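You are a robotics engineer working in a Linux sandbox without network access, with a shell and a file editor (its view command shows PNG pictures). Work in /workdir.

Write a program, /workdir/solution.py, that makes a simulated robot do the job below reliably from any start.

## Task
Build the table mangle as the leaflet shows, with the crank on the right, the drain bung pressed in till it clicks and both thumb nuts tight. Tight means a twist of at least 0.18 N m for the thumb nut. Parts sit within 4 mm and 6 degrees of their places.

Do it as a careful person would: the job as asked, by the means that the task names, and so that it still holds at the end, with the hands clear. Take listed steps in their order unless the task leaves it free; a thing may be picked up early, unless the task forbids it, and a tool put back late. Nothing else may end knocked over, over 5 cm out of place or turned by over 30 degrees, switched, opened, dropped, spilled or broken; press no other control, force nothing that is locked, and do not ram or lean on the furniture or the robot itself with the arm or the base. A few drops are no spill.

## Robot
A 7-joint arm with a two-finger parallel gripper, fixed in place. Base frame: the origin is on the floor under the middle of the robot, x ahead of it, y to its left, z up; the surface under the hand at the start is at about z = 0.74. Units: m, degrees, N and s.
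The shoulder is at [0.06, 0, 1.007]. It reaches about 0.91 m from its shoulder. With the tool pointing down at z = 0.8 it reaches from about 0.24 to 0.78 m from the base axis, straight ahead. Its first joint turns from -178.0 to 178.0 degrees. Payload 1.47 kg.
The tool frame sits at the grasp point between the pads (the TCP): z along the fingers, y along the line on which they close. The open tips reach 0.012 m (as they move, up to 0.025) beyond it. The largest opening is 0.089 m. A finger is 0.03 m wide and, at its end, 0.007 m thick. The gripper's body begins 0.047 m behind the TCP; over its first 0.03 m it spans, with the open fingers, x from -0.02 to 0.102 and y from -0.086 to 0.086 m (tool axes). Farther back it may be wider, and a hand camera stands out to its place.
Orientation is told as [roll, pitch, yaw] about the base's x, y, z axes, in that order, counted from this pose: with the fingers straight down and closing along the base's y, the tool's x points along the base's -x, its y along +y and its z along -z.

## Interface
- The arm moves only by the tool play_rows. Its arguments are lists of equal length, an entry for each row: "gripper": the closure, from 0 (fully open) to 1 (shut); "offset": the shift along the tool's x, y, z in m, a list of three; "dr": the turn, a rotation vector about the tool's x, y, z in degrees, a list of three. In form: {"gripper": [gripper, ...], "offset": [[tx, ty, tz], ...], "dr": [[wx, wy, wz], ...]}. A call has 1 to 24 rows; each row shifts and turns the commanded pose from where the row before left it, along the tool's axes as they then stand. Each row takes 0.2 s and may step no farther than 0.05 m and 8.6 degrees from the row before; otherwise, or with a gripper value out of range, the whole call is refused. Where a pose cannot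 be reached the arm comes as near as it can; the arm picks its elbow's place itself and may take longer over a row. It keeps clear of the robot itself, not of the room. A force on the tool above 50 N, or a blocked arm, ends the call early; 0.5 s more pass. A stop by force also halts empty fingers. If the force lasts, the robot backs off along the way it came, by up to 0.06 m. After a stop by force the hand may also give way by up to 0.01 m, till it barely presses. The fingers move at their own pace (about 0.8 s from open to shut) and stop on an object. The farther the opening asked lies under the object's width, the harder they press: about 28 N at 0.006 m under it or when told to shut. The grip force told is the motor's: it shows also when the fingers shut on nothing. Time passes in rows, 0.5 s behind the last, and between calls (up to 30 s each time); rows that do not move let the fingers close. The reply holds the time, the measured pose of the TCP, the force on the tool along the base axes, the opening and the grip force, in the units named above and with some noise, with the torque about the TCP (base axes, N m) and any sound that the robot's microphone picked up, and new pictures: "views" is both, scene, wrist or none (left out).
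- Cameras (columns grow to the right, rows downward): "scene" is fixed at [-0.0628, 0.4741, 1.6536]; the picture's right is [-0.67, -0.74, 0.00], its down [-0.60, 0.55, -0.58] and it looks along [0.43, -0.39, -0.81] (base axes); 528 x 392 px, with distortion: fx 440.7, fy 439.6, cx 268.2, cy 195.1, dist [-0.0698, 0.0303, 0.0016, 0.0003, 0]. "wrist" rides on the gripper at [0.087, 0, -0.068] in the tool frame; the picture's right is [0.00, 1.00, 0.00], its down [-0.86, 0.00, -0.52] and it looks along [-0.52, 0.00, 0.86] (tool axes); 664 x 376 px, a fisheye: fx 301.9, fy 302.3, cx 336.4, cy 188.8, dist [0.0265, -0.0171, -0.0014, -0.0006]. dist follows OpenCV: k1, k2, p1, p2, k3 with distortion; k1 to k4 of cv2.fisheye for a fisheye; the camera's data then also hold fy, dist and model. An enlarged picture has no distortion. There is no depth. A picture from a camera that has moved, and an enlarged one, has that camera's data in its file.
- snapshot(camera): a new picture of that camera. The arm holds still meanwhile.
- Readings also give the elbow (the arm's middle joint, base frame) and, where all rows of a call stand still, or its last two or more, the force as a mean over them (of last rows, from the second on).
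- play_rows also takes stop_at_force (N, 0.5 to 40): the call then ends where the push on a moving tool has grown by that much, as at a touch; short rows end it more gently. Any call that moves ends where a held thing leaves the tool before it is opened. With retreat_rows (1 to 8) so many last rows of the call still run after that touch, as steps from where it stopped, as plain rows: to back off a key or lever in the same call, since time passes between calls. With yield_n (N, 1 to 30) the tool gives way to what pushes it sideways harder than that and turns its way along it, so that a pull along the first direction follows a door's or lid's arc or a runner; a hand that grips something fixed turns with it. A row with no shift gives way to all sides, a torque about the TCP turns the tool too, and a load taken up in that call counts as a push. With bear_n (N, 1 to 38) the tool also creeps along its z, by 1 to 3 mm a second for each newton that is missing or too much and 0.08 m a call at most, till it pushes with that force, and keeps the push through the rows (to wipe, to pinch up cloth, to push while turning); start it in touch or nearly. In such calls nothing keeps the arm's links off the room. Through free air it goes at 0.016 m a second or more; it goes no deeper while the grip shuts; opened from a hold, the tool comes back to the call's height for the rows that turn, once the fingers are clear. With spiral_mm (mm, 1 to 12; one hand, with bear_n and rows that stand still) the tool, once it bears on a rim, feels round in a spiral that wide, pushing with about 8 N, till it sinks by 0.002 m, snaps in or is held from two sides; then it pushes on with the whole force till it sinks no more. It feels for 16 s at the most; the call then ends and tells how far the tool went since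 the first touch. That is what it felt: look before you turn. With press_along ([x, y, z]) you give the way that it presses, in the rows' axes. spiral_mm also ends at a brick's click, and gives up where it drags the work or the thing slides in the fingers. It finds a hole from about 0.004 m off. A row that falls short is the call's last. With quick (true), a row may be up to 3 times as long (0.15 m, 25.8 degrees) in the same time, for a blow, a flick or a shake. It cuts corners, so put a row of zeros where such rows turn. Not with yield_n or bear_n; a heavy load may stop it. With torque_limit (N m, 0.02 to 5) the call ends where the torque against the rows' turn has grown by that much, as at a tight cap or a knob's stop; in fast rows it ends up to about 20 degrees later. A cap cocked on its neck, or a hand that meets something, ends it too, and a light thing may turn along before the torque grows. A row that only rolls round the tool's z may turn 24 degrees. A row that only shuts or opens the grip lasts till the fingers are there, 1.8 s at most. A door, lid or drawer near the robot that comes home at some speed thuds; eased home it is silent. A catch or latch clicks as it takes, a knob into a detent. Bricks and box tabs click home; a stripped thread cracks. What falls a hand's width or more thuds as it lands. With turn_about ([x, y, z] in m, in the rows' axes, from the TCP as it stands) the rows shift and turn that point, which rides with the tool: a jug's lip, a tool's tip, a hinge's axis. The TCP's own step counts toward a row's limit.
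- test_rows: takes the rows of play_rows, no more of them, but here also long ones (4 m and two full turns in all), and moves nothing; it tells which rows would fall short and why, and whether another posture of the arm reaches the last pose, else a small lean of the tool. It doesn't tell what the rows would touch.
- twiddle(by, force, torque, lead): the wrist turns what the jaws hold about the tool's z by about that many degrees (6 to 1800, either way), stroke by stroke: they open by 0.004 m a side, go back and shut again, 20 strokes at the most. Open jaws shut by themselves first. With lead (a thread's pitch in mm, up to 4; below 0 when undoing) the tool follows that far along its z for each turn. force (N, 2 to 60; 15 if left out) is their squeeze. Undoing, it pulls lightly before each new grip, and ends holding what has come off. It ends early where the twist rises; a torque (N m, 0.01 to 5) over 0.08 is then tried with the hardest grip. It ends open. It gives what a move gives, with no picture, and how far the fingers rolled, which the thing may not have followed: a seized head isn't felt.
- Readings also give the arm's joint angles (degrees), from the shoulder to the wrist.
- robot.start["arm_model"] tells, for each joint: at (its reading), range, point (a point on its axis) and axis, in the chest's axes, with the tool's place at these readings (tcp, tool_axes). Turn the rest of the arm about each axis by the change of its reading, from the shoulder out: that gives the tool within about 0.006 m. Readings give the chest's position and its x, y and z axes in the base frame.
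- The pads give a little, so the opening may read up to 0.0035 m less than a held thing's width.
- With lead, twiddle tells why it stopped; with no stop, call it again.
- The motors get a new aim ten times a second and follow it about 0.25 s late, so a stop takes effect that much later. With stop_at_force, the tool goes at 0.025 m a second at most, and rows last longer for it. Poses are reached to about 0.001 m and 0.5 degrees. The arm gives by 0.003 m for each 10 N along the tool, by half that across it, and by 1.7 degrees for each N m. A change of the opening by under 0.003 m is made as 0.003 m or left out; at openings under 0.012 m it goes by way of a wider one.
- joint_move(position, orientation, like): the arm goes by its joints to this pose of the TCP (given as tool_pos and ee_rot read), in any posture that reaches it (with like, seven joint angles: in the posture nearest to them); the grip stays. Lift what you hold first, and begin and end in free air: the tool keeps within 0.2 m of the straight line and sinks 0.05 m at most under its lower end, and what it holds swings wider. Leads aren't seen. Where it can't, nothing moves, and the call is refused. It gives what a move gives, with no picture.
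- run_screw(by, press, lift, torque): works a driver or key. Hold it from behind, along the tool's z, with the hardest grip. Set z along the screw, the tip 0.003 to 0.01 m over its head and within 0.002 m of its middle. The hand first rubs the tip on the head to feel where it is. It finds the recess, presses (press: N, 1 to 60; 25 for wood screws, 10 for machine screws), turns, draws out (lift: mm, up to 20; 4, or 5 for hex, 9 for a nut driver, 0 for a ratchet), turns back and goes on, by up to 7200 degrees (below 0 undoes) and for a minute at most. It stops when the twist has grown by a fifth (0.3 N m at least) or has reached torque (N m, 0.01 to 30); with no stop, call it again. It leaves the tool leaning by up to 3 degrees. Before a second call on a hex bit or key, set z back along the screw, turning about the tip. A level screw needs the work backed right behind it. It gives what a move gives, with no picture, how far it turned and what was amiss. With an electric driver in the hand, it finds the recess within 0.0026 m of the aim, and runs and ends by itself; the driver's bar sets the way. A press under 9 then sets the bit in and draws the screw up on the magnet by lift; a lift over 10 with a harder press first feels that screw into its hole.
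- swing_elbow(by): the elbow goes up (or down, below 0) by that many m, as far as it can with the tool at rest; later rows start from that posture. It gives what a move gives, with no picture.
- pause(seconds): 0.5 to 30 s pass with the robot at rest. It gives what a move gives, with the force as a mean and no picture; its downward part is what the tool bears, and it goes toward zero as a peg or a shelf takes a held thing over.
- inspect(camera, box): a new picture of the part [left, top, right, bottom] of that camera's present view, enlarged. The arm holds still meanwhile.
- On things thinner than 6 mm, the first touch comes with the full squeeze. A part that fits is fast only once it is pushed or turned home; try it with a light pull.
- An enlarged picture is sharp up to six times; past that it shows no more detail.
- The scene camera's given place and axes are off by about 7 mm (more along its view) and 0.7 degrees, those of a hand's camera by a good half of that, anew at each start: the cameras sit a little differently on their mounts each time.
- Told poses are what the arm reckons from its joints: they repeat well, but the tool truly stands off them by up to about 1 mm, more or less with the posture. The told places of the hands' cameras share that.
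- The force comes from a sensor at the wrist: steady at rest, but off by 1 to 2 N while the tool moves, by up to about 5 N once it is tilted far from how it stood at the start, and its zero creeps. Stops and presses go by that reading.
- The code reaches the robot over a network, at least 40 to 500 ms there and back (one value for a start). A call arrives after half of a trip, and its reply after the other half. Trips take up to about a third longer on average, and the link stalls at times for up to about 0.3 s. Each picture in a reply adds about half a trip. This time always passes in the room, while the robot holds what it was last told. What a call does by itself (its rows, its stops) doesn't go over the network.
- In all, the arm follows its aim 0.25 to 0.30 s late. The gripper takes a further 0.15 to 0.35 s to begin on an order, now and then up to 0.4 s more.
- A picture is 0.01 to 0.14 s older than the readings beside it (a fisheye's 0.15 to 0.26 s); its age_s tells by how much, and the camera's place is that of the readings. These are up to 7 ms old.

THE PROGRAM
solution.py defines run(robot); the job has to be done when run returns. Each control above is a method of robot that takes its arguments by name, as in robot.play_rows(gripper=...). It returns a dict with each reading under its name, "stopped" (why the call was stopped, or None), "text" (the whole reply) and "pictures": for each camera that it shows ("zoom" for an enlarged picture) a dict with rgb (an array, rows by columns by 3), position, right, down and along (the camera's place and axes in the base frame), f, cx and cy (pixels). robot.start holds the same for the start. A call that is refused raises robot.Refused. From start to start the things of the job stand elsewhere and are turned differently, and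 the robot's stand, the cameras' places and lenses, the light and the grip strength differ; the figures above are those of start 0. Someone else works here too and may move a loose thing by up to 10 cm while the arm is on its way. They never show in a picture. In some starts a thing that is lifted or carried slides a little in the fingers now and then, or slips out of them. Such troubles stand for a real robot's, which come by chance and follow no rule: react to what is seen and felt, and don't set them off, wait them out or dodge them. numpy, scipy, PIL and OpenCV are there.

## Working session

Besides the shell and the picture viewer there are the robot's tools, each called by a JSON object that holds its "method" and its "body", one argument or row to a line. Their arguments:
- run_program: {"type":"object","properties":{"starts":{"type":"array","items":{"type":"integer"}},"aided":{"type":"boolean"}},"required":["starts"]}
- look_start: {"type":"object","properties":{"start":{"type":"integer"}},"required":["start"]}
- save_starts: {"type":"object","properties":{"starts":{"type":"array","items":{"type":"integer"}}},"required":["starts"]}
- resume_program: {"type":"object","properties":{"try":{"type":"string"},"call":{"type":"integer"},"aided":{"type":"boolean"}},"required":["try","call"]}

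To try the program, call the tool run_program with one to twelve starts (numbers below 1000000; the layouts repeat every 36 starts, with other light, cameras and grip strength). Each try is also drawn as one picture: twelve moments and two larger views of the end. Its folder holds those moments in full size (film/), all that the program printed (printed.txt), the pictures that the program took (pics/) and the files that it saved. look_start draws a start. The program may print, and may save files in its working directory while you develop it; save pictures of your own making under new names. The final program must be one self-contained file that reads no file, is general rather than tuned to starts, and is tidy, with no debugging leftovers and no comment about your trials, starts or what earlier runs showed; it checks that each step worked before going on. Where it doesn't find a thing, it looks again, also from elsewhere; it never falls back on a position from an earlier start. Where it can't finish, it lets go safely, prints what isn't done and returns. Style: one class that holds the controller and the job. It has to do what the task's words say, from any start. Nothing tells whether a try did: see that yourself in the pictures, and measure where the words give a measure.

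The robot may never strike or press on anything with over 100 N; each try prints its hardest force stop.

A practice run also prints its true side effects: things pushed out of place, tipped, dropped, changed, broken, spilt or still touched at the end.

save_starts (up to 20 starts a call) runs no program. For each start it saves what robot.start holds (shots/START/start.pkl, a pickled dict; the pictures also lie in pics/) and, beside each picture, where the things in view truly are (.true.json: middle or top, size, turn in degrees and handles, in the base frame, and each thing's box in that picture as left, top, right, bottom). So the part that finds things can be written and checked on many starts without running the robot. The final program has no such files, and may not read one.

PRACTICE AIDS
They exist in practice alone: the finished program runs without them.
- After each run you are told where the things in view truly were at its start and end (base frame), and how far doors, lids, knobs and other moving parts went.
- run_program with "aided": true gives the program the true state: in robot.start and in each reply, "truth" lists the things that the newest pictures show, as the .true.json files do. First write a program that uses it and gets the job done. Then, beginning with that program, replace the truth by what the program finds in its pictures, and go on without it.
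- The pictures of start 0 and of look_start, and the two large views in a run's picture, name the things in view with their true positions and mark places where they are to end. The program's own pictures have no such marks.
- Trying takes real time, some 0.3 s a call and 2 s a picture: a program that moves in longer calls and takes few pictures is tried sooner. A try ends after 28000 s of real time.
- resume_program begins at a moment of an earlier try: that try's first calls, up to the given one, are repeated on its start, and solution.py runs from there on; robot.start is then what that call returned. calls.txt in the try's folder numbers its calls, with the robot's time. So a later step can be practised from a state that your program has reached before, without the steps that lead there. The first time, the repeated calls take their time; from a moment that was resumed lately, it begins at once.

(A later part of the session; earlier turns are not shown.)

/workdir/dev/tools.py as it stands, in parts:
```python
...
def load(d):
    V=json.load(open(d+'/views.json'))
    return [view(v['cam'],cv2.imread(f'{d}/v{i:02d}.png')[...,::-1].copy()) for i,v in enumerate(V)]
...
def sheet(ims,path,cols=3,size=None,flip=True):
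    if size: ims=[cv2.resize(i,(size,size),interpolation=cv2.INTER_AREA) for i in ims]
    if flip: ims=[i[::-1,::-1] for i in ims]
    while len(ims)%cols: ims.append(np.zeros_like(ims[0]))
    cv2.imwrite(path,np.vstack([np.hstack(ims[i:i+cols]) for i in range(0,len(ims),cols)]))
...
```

View /tmp/a.png

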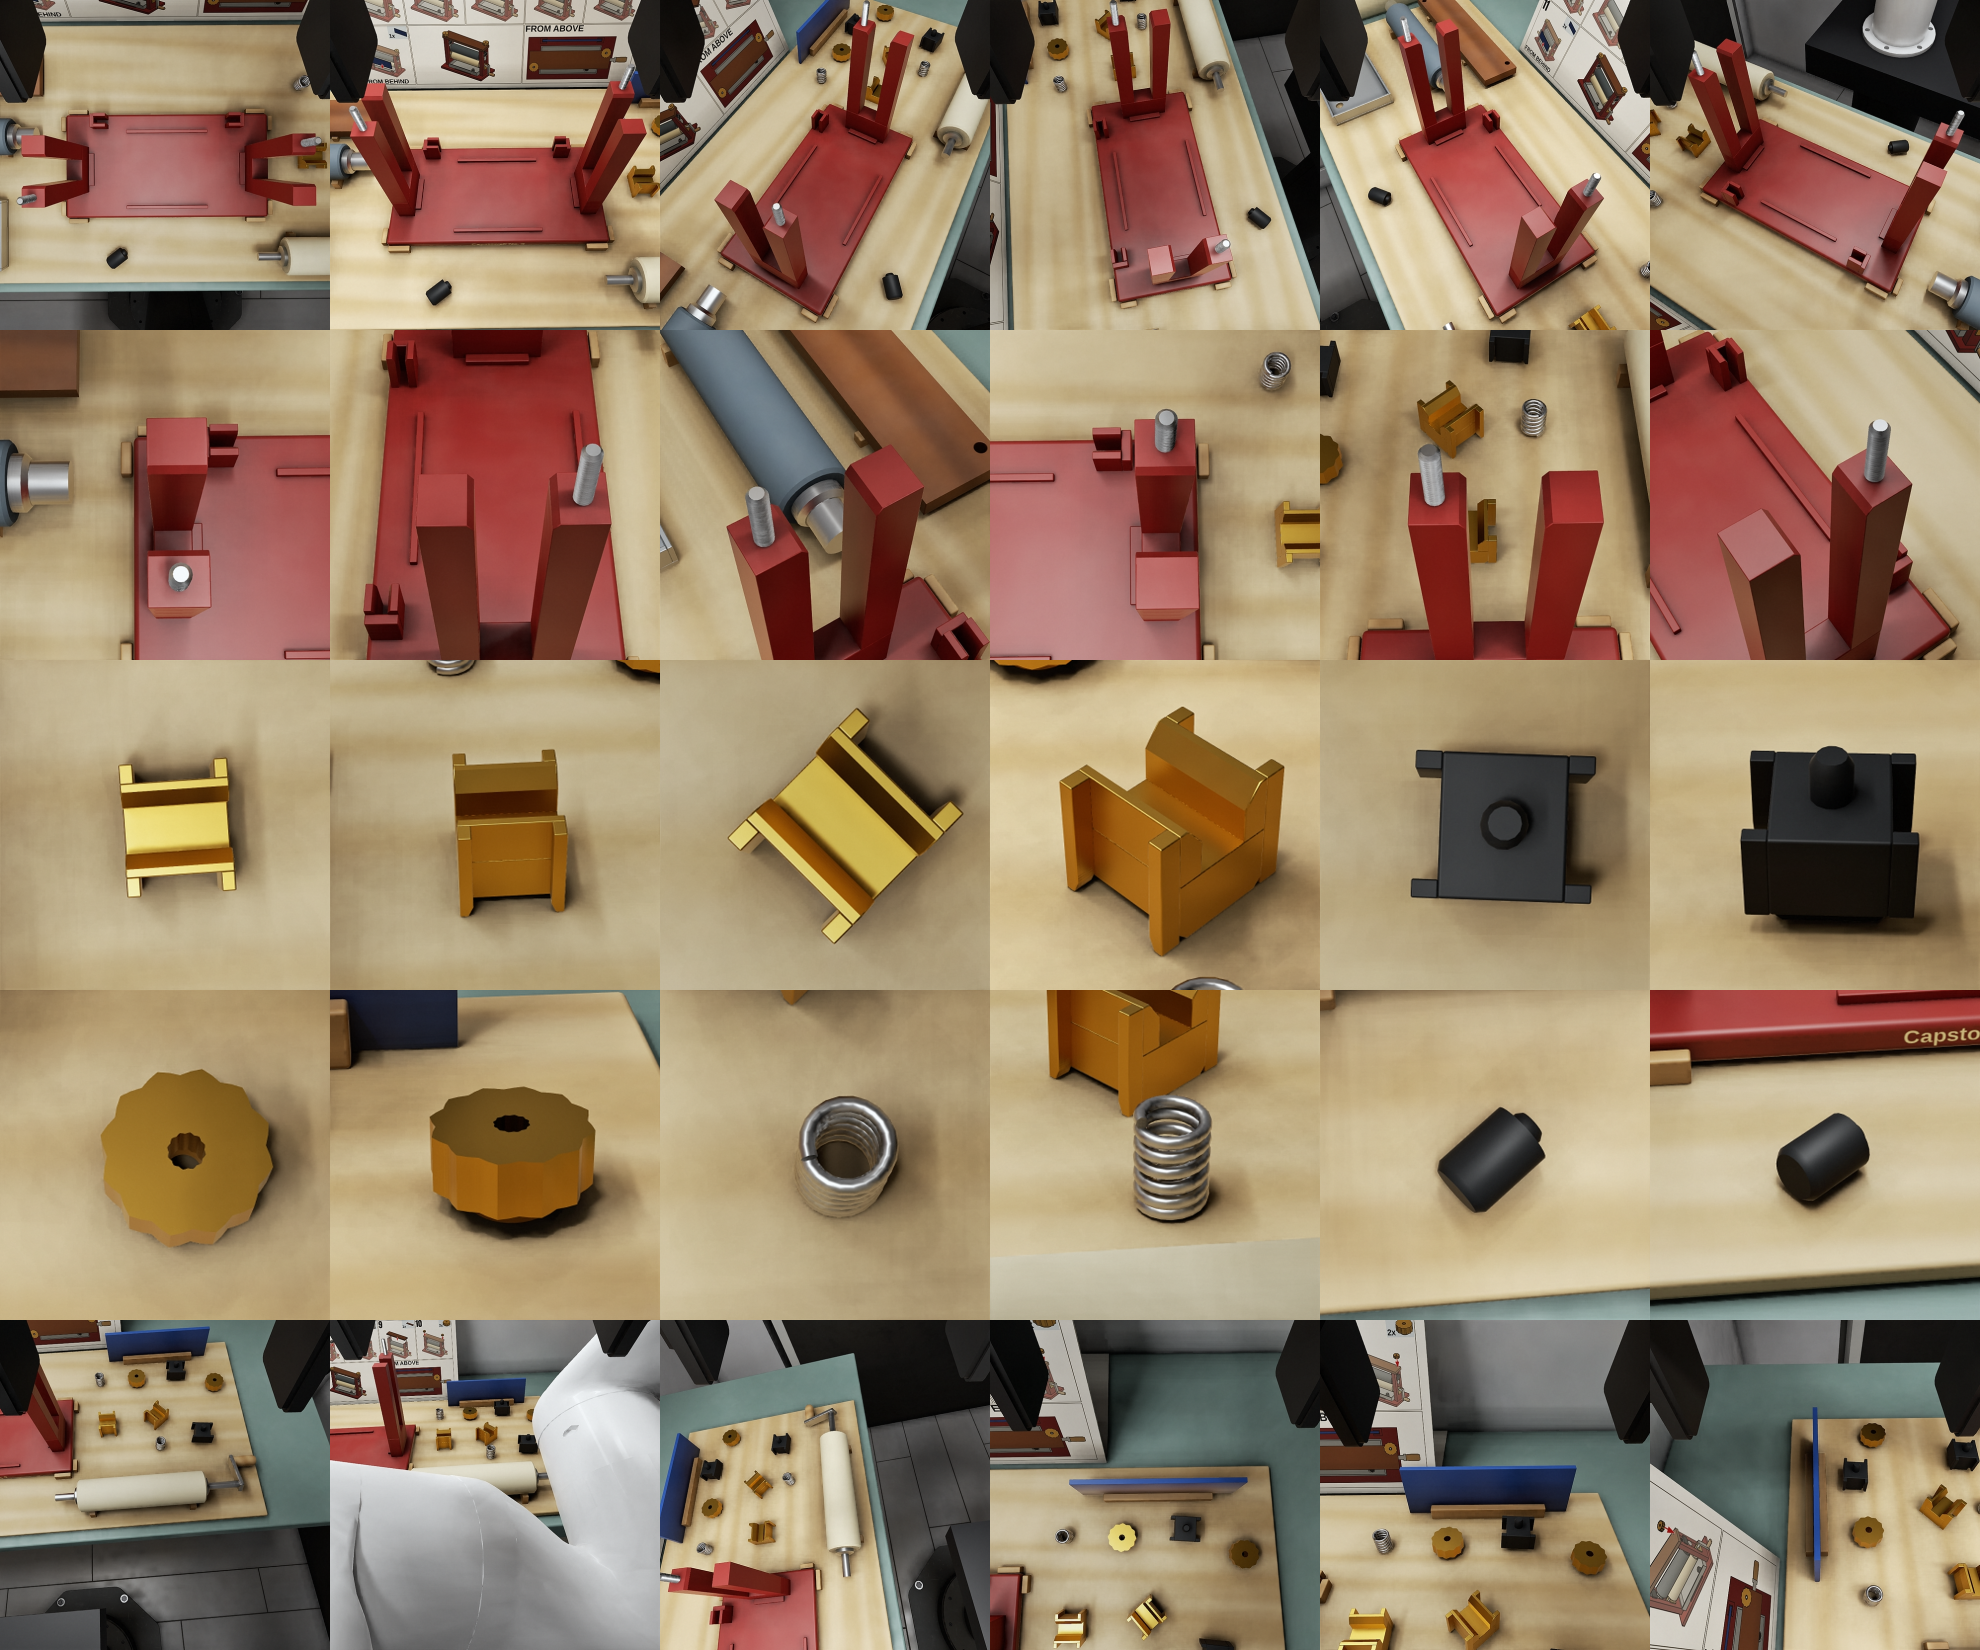

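```bash
cd /workdir/dev; python3 -c "
from tools import *
import glob
fs=sorted(glob.glob('/workdir/runs/006_start0/pics/*zoom.png'))
print(fs)
ims=[cv2.imread(f) for f in fs[:8]]
print([i.shape for i in ims])
sheet(ims[:6],'/tmp/a.png',cols=3,size=664)
"
```

```text
['/workdir/runs/006_start0/pics/003_zoom.png', '/workdir/runs/006_start0/pics/004_zoom.png', '/workdir/runs/006_start0/pics/005_zoom.png', '/workdir/runs/006_start0/pics/006_zoom.png', '/workdir/runs/006_start0/pics/007_zoom.png', '/workdir/runs/006_start0/pics/010_zoom.png', '/workdir/runs/006_start0/pics/011_zoom.png', '/workdir/runs/006_start0/pics/012_zoom.png', '/workdir/runs/006_start0/pics/015_zoom.png', '/workdir/runs/006_start0/pics/018_zoom.png', '/workdir/runs/006_start0/pics/020_zoom.png', '/workdir/runs/006_start0/pics/022_zoom.png', '/workdir/runs/006_start0/pics/025_zoom.png', '/workdir/runs/006_start0/pics/027_zoom.png', '/workdir/runs/006_start0/pics/030_zoom.png', '/workdir/runs/006_start0/pics/032_zoom.png', '/workdir/runs/006_start0/pics/034_zoom.png', '/workdir/runs/006_start0/pics/036_zoom.png', '/workdir/runs/006_start0/pics/039_zoom.png', '/workdir/runs/006_start0/pics/041_zoom.png', '/workdir/runs/006_start0/pics/043_zoom.png', '/workdir/runs/006_start0/pics/046_zoom.png']
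[(664, 664, 3), (664, 664, 3), (664, 664, 3), (664, 664, 3), (664, 664, 3), (664, 664, 3), (664, 664, 3), (664, 664, 3)]
```

View /tmp/a.png

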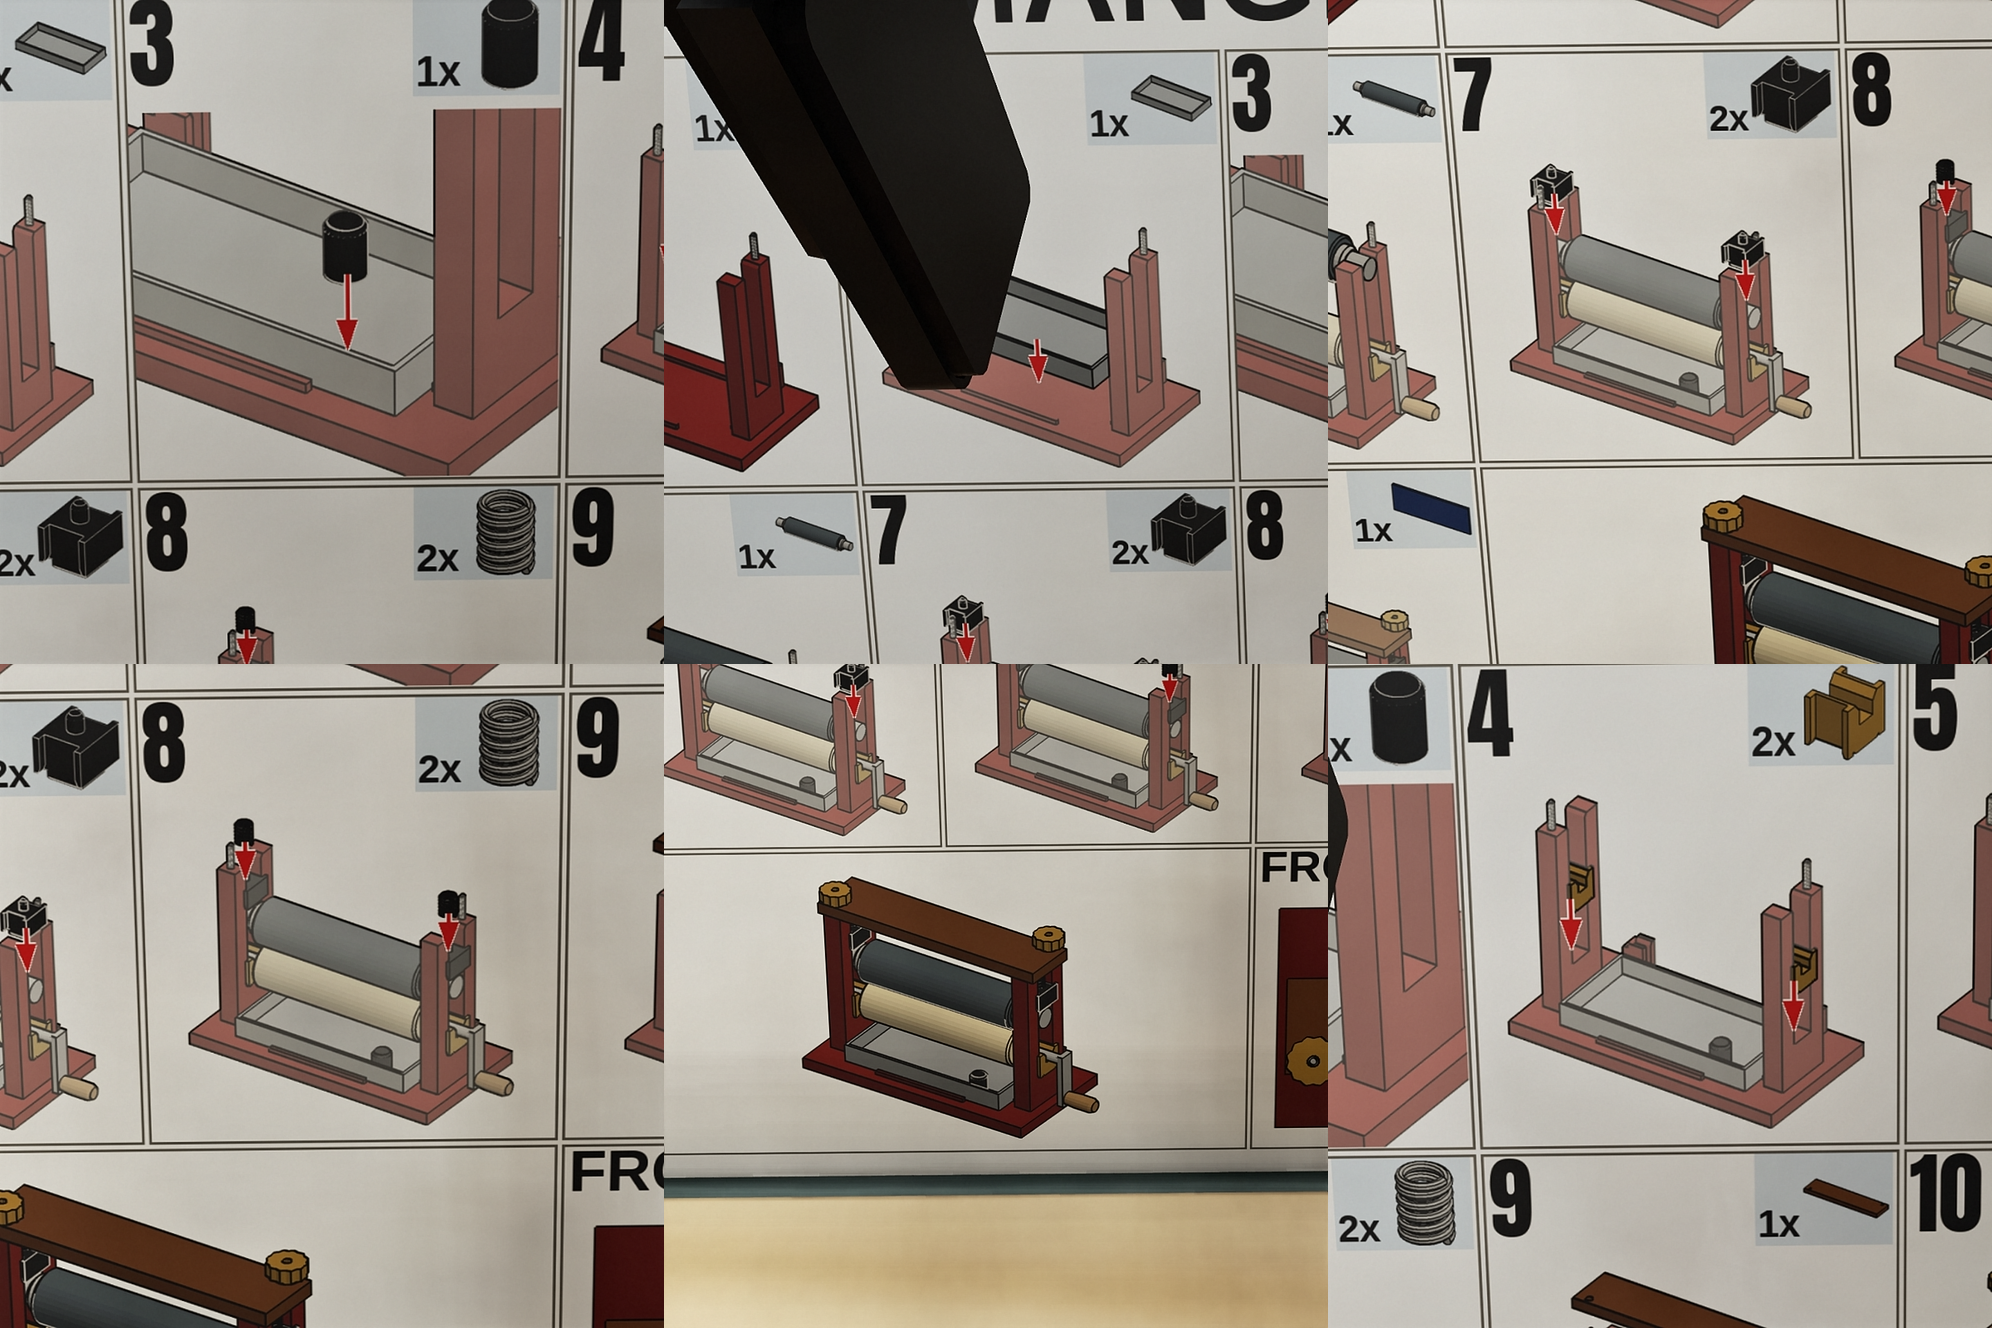

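```bash
cd /workdir; cut -c1-150 runs/009_start0/printed.txt | head -60; python3 -c "
import pickle,json,numpy as np
s=pickle.load(open('shots/0/start.pkl','rb'));print(s.keys());print(s['arm_model'])
for i in range(36):
    t=json.load(open(f'shots/{i}/pics/000_scene.true.json'))['things']
    f=[x for x in t if x['name']=='mangle frame'][0]; c=np.array(f['centre']); a=np.radians(f['yaw']); X=np.array([np.cos(a),np.sin(a)]);Y=np.array([-X[1],X[0]])
    far=max(t,key=lambda x:np.hypot(*x['centre'][:2]) if 'leaf' not in x['name'] else 0); near=min(t,key=lambda x:np.hypot(*x['centre'][:2]))
    b=[x for x in t if 'bung' in x['name']]
    print(i,f['yaw'],f['foot_top_z'][0],'robot in F',(-c[:2]@X*1000).round(),(-c[:2]@Y*1000).round(),len(t),far['name'],np.hypot(*far['centre'][:2]).round(2),near['name'],np.hypot(*near['centre'][:2]).round(2),b and b[0]['tilt'])
"
```

```text
move 5.3 [-0.4  0.5  0.7] [0.1, 0.0, -179.9] [-0.2, 0.2, 0.1] 
wait 6.5 [-0.5  0.   0.8] [-0.1, 0.1, 179.9] [-0.3, -0.2, -0.1] 
wait 8.3 [-0.5  0.   0.8] [-0.1, 0.1, 179.9] [-0.2, -0.2, -0.1] 
down 9.1 [-0.6 -0.1  0.2] [-0.1, 0.0, 179.9] [-0.1, -0.2, -0.3] 
down 9.9 [-0.4  0.   0.7] [-0.1, 0.0, 179.9] [-0.1, 0.0, 0.0] 
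down 10.7 [-0.1  0.3  0.5] [-0.1, 0.0, 179.9] [-0.1, 0.0, 0.2] 
down 11.5 [0.  0.1 0.1] [-0.1, 0.0, 179.9] [-0.1, 0.0, 0.1] 
down 12.3 [-0.1  0.1  0.5] [-0.1, 0.0, 179.9] [0.0, 0.2, -0.2] 
[0.3, 0, 0] 13.1 [-0.5 -0.1  0.7] [-0.1, 0.0, 179.9] [-0.1, 0.0, 0.2] 
[0.3, 0, 0] 13.9 [-0.8  0.   0.7] [-0.1, 0.0, 179.9] [-0.1, 0.2, 0.2] 
[0.3, 0, 0] 14.7 [-1.1 -0.1  0.7] [-0.1, 0.0, 179.9] [0.0, 0.2, 0.3] 
[-0.3, 0, 0] 15.5 [-0.8 -0.1  0.7] [-0.1, 0.0, 179.9] [-0.1, 0.1, 0.2] 
[-0.3, 0, 0] 16.3 [-0.5  0.   0.7] [-0.1, 0.0, 179.9] [0.1, 0.2, 0.2] 
[-0.3, 0, 0] 17.1 [-0.2  0.   0.7] [-0.1, 0.0, 179.9] [0.0, 0.0, 0.1] 
[0, 0.3, 0] 17.9 [-0.2 -0.3  0.7] [-0.1, 0.0, 179.9] [-0.1, 0.2, 0.2] 
[0, 0.3, 0] 18.7 [-0.2 -0.6  0.7] [-0.1, 0.0, 179.9] [0.1, 0.1, 0.3] 
[0, 0.3, 0] 19.5 [-0.3  0.7  0.4] [-0.1, 0.0, 179.9] [0.0, 0.1, 0.2] 
[0, -0.3, 0] 20.3 [-0.2  0.9  0.4] [-0.1, 0.0, 179.9] [0.0, 0.0, 0.0] 
[0, -0.3, 0] 21.1 [-0.3 -0.4  0.8] [-0.1, 0.0, 179.9] [-0.1, -0.2, 0.1] 
[0, -0.3, 0] 21.9 [-0.4  0.   0.8] [-0.1, 0.0, 179.9] [0.0, -0.2, 0.3] 
[0, 0, -5] 22.7 [-0.1  0.1  0.5] [-0.1, 0.0, 179.9] [0.0, 0.0, -0.1] 
[0, 0, -5] 23.4 [-0.2 -0.1  0.2] [-0.1, 0.0, 179.9] [-0.3, -0.3, 0.2] 
[0, 0, 5] 24.4 [-0.5 -0.3  0.7] [-0.1, 0.1, 179.9] [0.0, -0.1, -0.1] 
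[0, 0, 5] 25.2 [-0.2  0.3  0.5] [-0.1, 0.0, 179.9] [-0.1, 0.2, -0.3] 
[0, 0, -5] 26.0 [-0.5 -0.2  0.4] [-0.1, 0.0, 179.9] [-0.1, 0.1, 0.0] 
[5, 0, 0] 26.8 [-0.2 -0.1  0.3] [-0.1, 0.0, 179.9] [-0.1, 0.0, -0.2] 
[0, 5, 0] 27.6 [-0.4 -0.   0.6] [-0.1, 0.0, 179.9] [-0.1, 0.1, -0.2] 
[0, 0, -5] 28.4 [-0.1 -0.   0.3] [-0.1, 0.0, 179.9] [0.0, -0.2, -0.1] 
[-5, 0, 0] 29.2 [-0.5  0.7  0.3] [-0.1, 0.0, 179.9] [0.0, 0.0, -0.2] 
[0, -5, 0] 30.0 [-1.   0.1  0.5] [-0.1, 0.0, 179.8] [0.0, 0.4, 0.0] 
[0, 0, -5] 30.8 [-0.1 -0.2  0.9] [-0.1, 0.0, 179.9] [0.0, 0.3, -0.2] 
STOP stopped in row 21: the force on the tool changed by as much as was asked; the commanded pose now lies on the row's line, as far along as the tool
time: 39.4
tool_pos: [0.2991, -0.0002, 0.7734]
ee_rot: [-0.3, -0.1, -179.9]
ft_force: [-0.1, -0.1, -0.3]
torque: [0.02, 0.0, 0.0]
finger_gap: 0.0
grip_force: 22.9
joint angles: [2.4, -19.4, -3.4, 175.1, -2.0, 24.5, 0.8]
elbow: [0.0117, -0.005, 1.3009]
joints allow a turn about the tool's z of: [190.0, -220.0]
chest position: [0.0001, -0.0, 1.0072]
chest axes: [[1.0, 0.0, 0.0], [0.0, 1.0, 0.0], [0.0, 0.0, 1.0]]
stopped in row 21: the force on the tool changed by as much as was asked; the commanded pose now lies on the row's line, as far along as the tool got
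{'stopped': "stopped in row 21: the force on the tool changed by as much as was asked; the commanded pose now lies on the row's line, as far along as 
time: 42.0
tool_pos: [0.2993, -0.0002, 0.7733]
ee_rot: [-0.3, 0.0, -179.9]
ft_force: [-8.2, 0.4, 18.9]
mean force: [-8.33, 0.42, 19.31]
torque: [-0.05, 0.01, 0.0]
finger_gap: 0.0
grip_force: 21.8
joint angles: [2.3, -19.3, -3.3, 175.1, -2.0, 24.2, 0.9]
elbow: [0.013, -0.005, 1.3011]
joints allow a turn about the tool's z of: [190.0, -220.0]
chest position: [-0.0002, -0.0, 1.0072]
chest axes: [[1.0, 0.0, 0.0004], [0.0, 1.0, 0.0], [-0.0004, 0.0, 1.0]]
time: 43.0
dict_keys(['stopped', 'text', 'time', 'tool_pos', 'ee_rot', 'ft_force', 'torque', 'finger_gap', 'grip_force', 'joint angles', 'elbow', 'chest position', 'chest axes', 'pictures', 'arm_model'])
{'at': [92.73, -33.28, -68.98, 113.09, -31.22, 81.52, -147.44], 'range': [[-175.0, 175.0], [-116.0, 118.0], [-175.0, 175.0], [-3.0, 181.0], [-175.0, 175.0], [-95.0, 178.0], [-175.0, 175.0]], 'point': [[0.06, 0.0, 0.0], [0.06, 0.0, 0.0], [0.0677, -0.1606, 0.245], [0.1159, -0.1425, 0.2553], [0.4314, 0.0109, 0.2706], [0.4314, 0.0109, 0.2706], [0.4956, 0.0517, 0.1736]], 'axis': [[0.0, 0.0, 1.0], [-0.9989, -0.0477, 0.0], [0.0262, -0.5481, 0.836], [-0.3954, 0.7624, 0.5122], [0.8343, 0.5314, -0.1469], [-0.5373, 0.8434, -0.0006], [0.0008, -0.0002, -1.0]], 'slides': [False, False, False, False, False, False, False], 'tcp': [0.4957, 0.0516, 0.0238], 'tool_axes': [[-1.0, 0.001, -0.0008], [0.001, 1.0, -0.0002], [0.0008, -0.0002, -1.0]]}
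0 -90.0 0.749 robot in F 30.0 -414.0 16 splash guard 0.61 drain bung 0.31 90
1 -90.0 0.749 robot in F 80.0 -414.0 16 top bar 0.64 drain bung 0.29 90
2 -90.0 0.749 robot in F 30.0 -514.0 16 top bar 0.72 drain bung 0.38 90
3 -45.0 0.749 robot in F 30.0 -464.0 16 thumb nut 0.66 drain bung 0.36 90Traceback (most recent call last):
  File "<string>", line 6, in <module>
    f=[x for x in t if x['name']=='mangle frame'][0]; c=np.array(f['centre']); a=np.radians(f['yaw']); X=np.array([np.cos(a),np.sin(a)]);Y=np.array([-X[1],X[0]])
      ~~~~~~~~~~~~~~~~~~~~~~~~~~~~~~~~~~~~~~~~~~~^^^
IndexError: list index out of range
```

```bash
cd /workdir/dev; python3 -c "
from tools import *
import json
d='/workdir/runs/008_start0'
V=load(d);print(len(V),[v.rgb.shape for v in V])
ims=[cv2.resize((255*(v.rgb[...,::-1]/255)**0.6).astype(np.uint8),(400,400)) for v in V]
sheet(ims[:20],'/tmp/a.png',cols=5,flip=False)
"
```

```text
15 [(393, 528, 3), (393, 528, 3), (393, 528, 3), (393, 528, 3), (393, 528, 3), (376, 664, 3), (376, 664, 3), (376, 664, 3), (376, 664, 3), (376, 664, 3), (376, 664, 3), (376, 664, 3), (376, 664, 3), (376, 664, 3), (664, 664, 3)]
```

View /tmp/a.png

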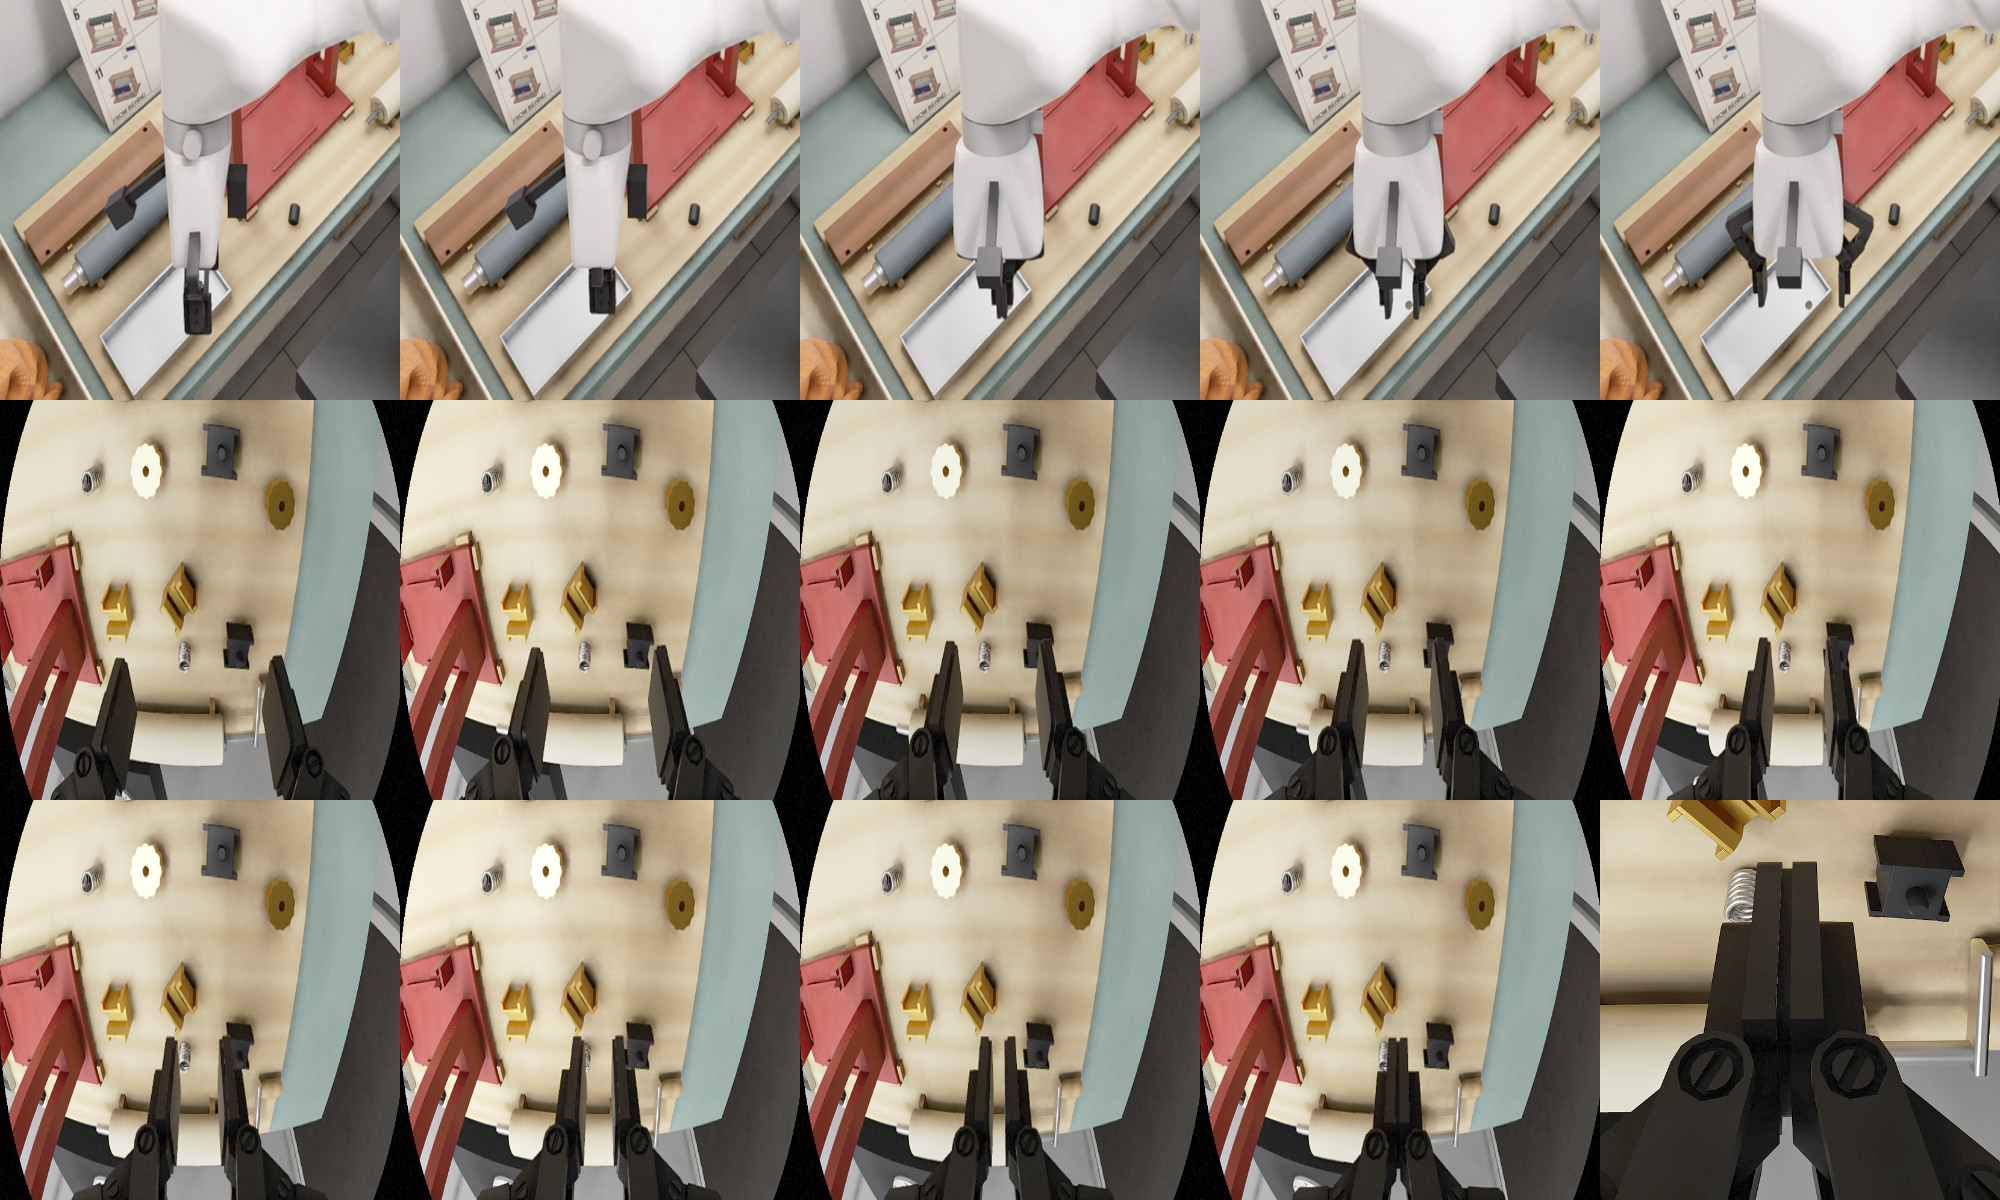

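```bash
cd /workdir; python3 -c "
import pickle,json,numpy as np
for i in range(36):
    t={ (x['name'],tuple(x['centre'])):x for c in ('scene','wrist') for x in json.load(open(f'shots/{i}/pics/000_{c}.true.json'))['things']}
    t=list(t.values())
    f=[x for x in t if x['name']=='mangle frame'][0]; c=np.array(f['centre']); a=np.radians(f['yaw']); X=np.array([np.cos(a),np.sin(a)]);Y=np.array([-X[1],X[0]])
    far=max(t,key=lambda x:np.hypot(*x['centre'][:2]) if 'leaf' not in x['name'] else 0); near=min(t,key=lambda x:np.hypot(*x['centre'][:2]))
    b=[x for x in t if 'bung' in x['name']]
    print(i,f['yaw'],f['foot_top_z'][0],(-c[:2]@X*1000).round(),(-c[:2]@Y*1000).round(),len(t),far['name'],np.hypot(*far['centre'][:2]).round(2),near['name'],np.hypot(*near['centre'][:2]).round(2),b and b[0]['tilt'])
"
cd dev; python3 -c "
from tools import *
sheet([cv2.resize(cv2.imread(f'/workdir/shots/{i}/pics/000_scene.png'),(330,245),interpolation=cv2.INTER_AREA) for i in range(36)],'/tmp/a.png',cols=6,flip=False)"
```

```text
0 -90.0 0.749 30.0 -414.0 16 splash guard 0.61 drain bung 0.31 90
1 -90.0 0.749 80.0 -414.0 16 top bar 0.64 drain bung 0.29 90
2 -90.0 0.749 30.0 -514.0 16 top bar 0.72 drain bung 0.38 90
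3 -45.0 0.749 30.0 -464.0 16 thumb nut 0.66 drain bung 0.36 90Traceback (most recent call last):
  File "<string>", line 6, in <module>
    f=[x for x in t if x['name']=='mangle frame'][0]; c=np.array(f['centre']); a=np.radians(f['yaw']); X=np.array([np.cos(a),np.sin(a)]);Y=np.array([-X[1],X[0]])
      ~~~~~~~~~~~~~~~~~~~~~~~~~~~~~~~~~~~~~~~~~~~^^^
IndexError: list index out of range
```

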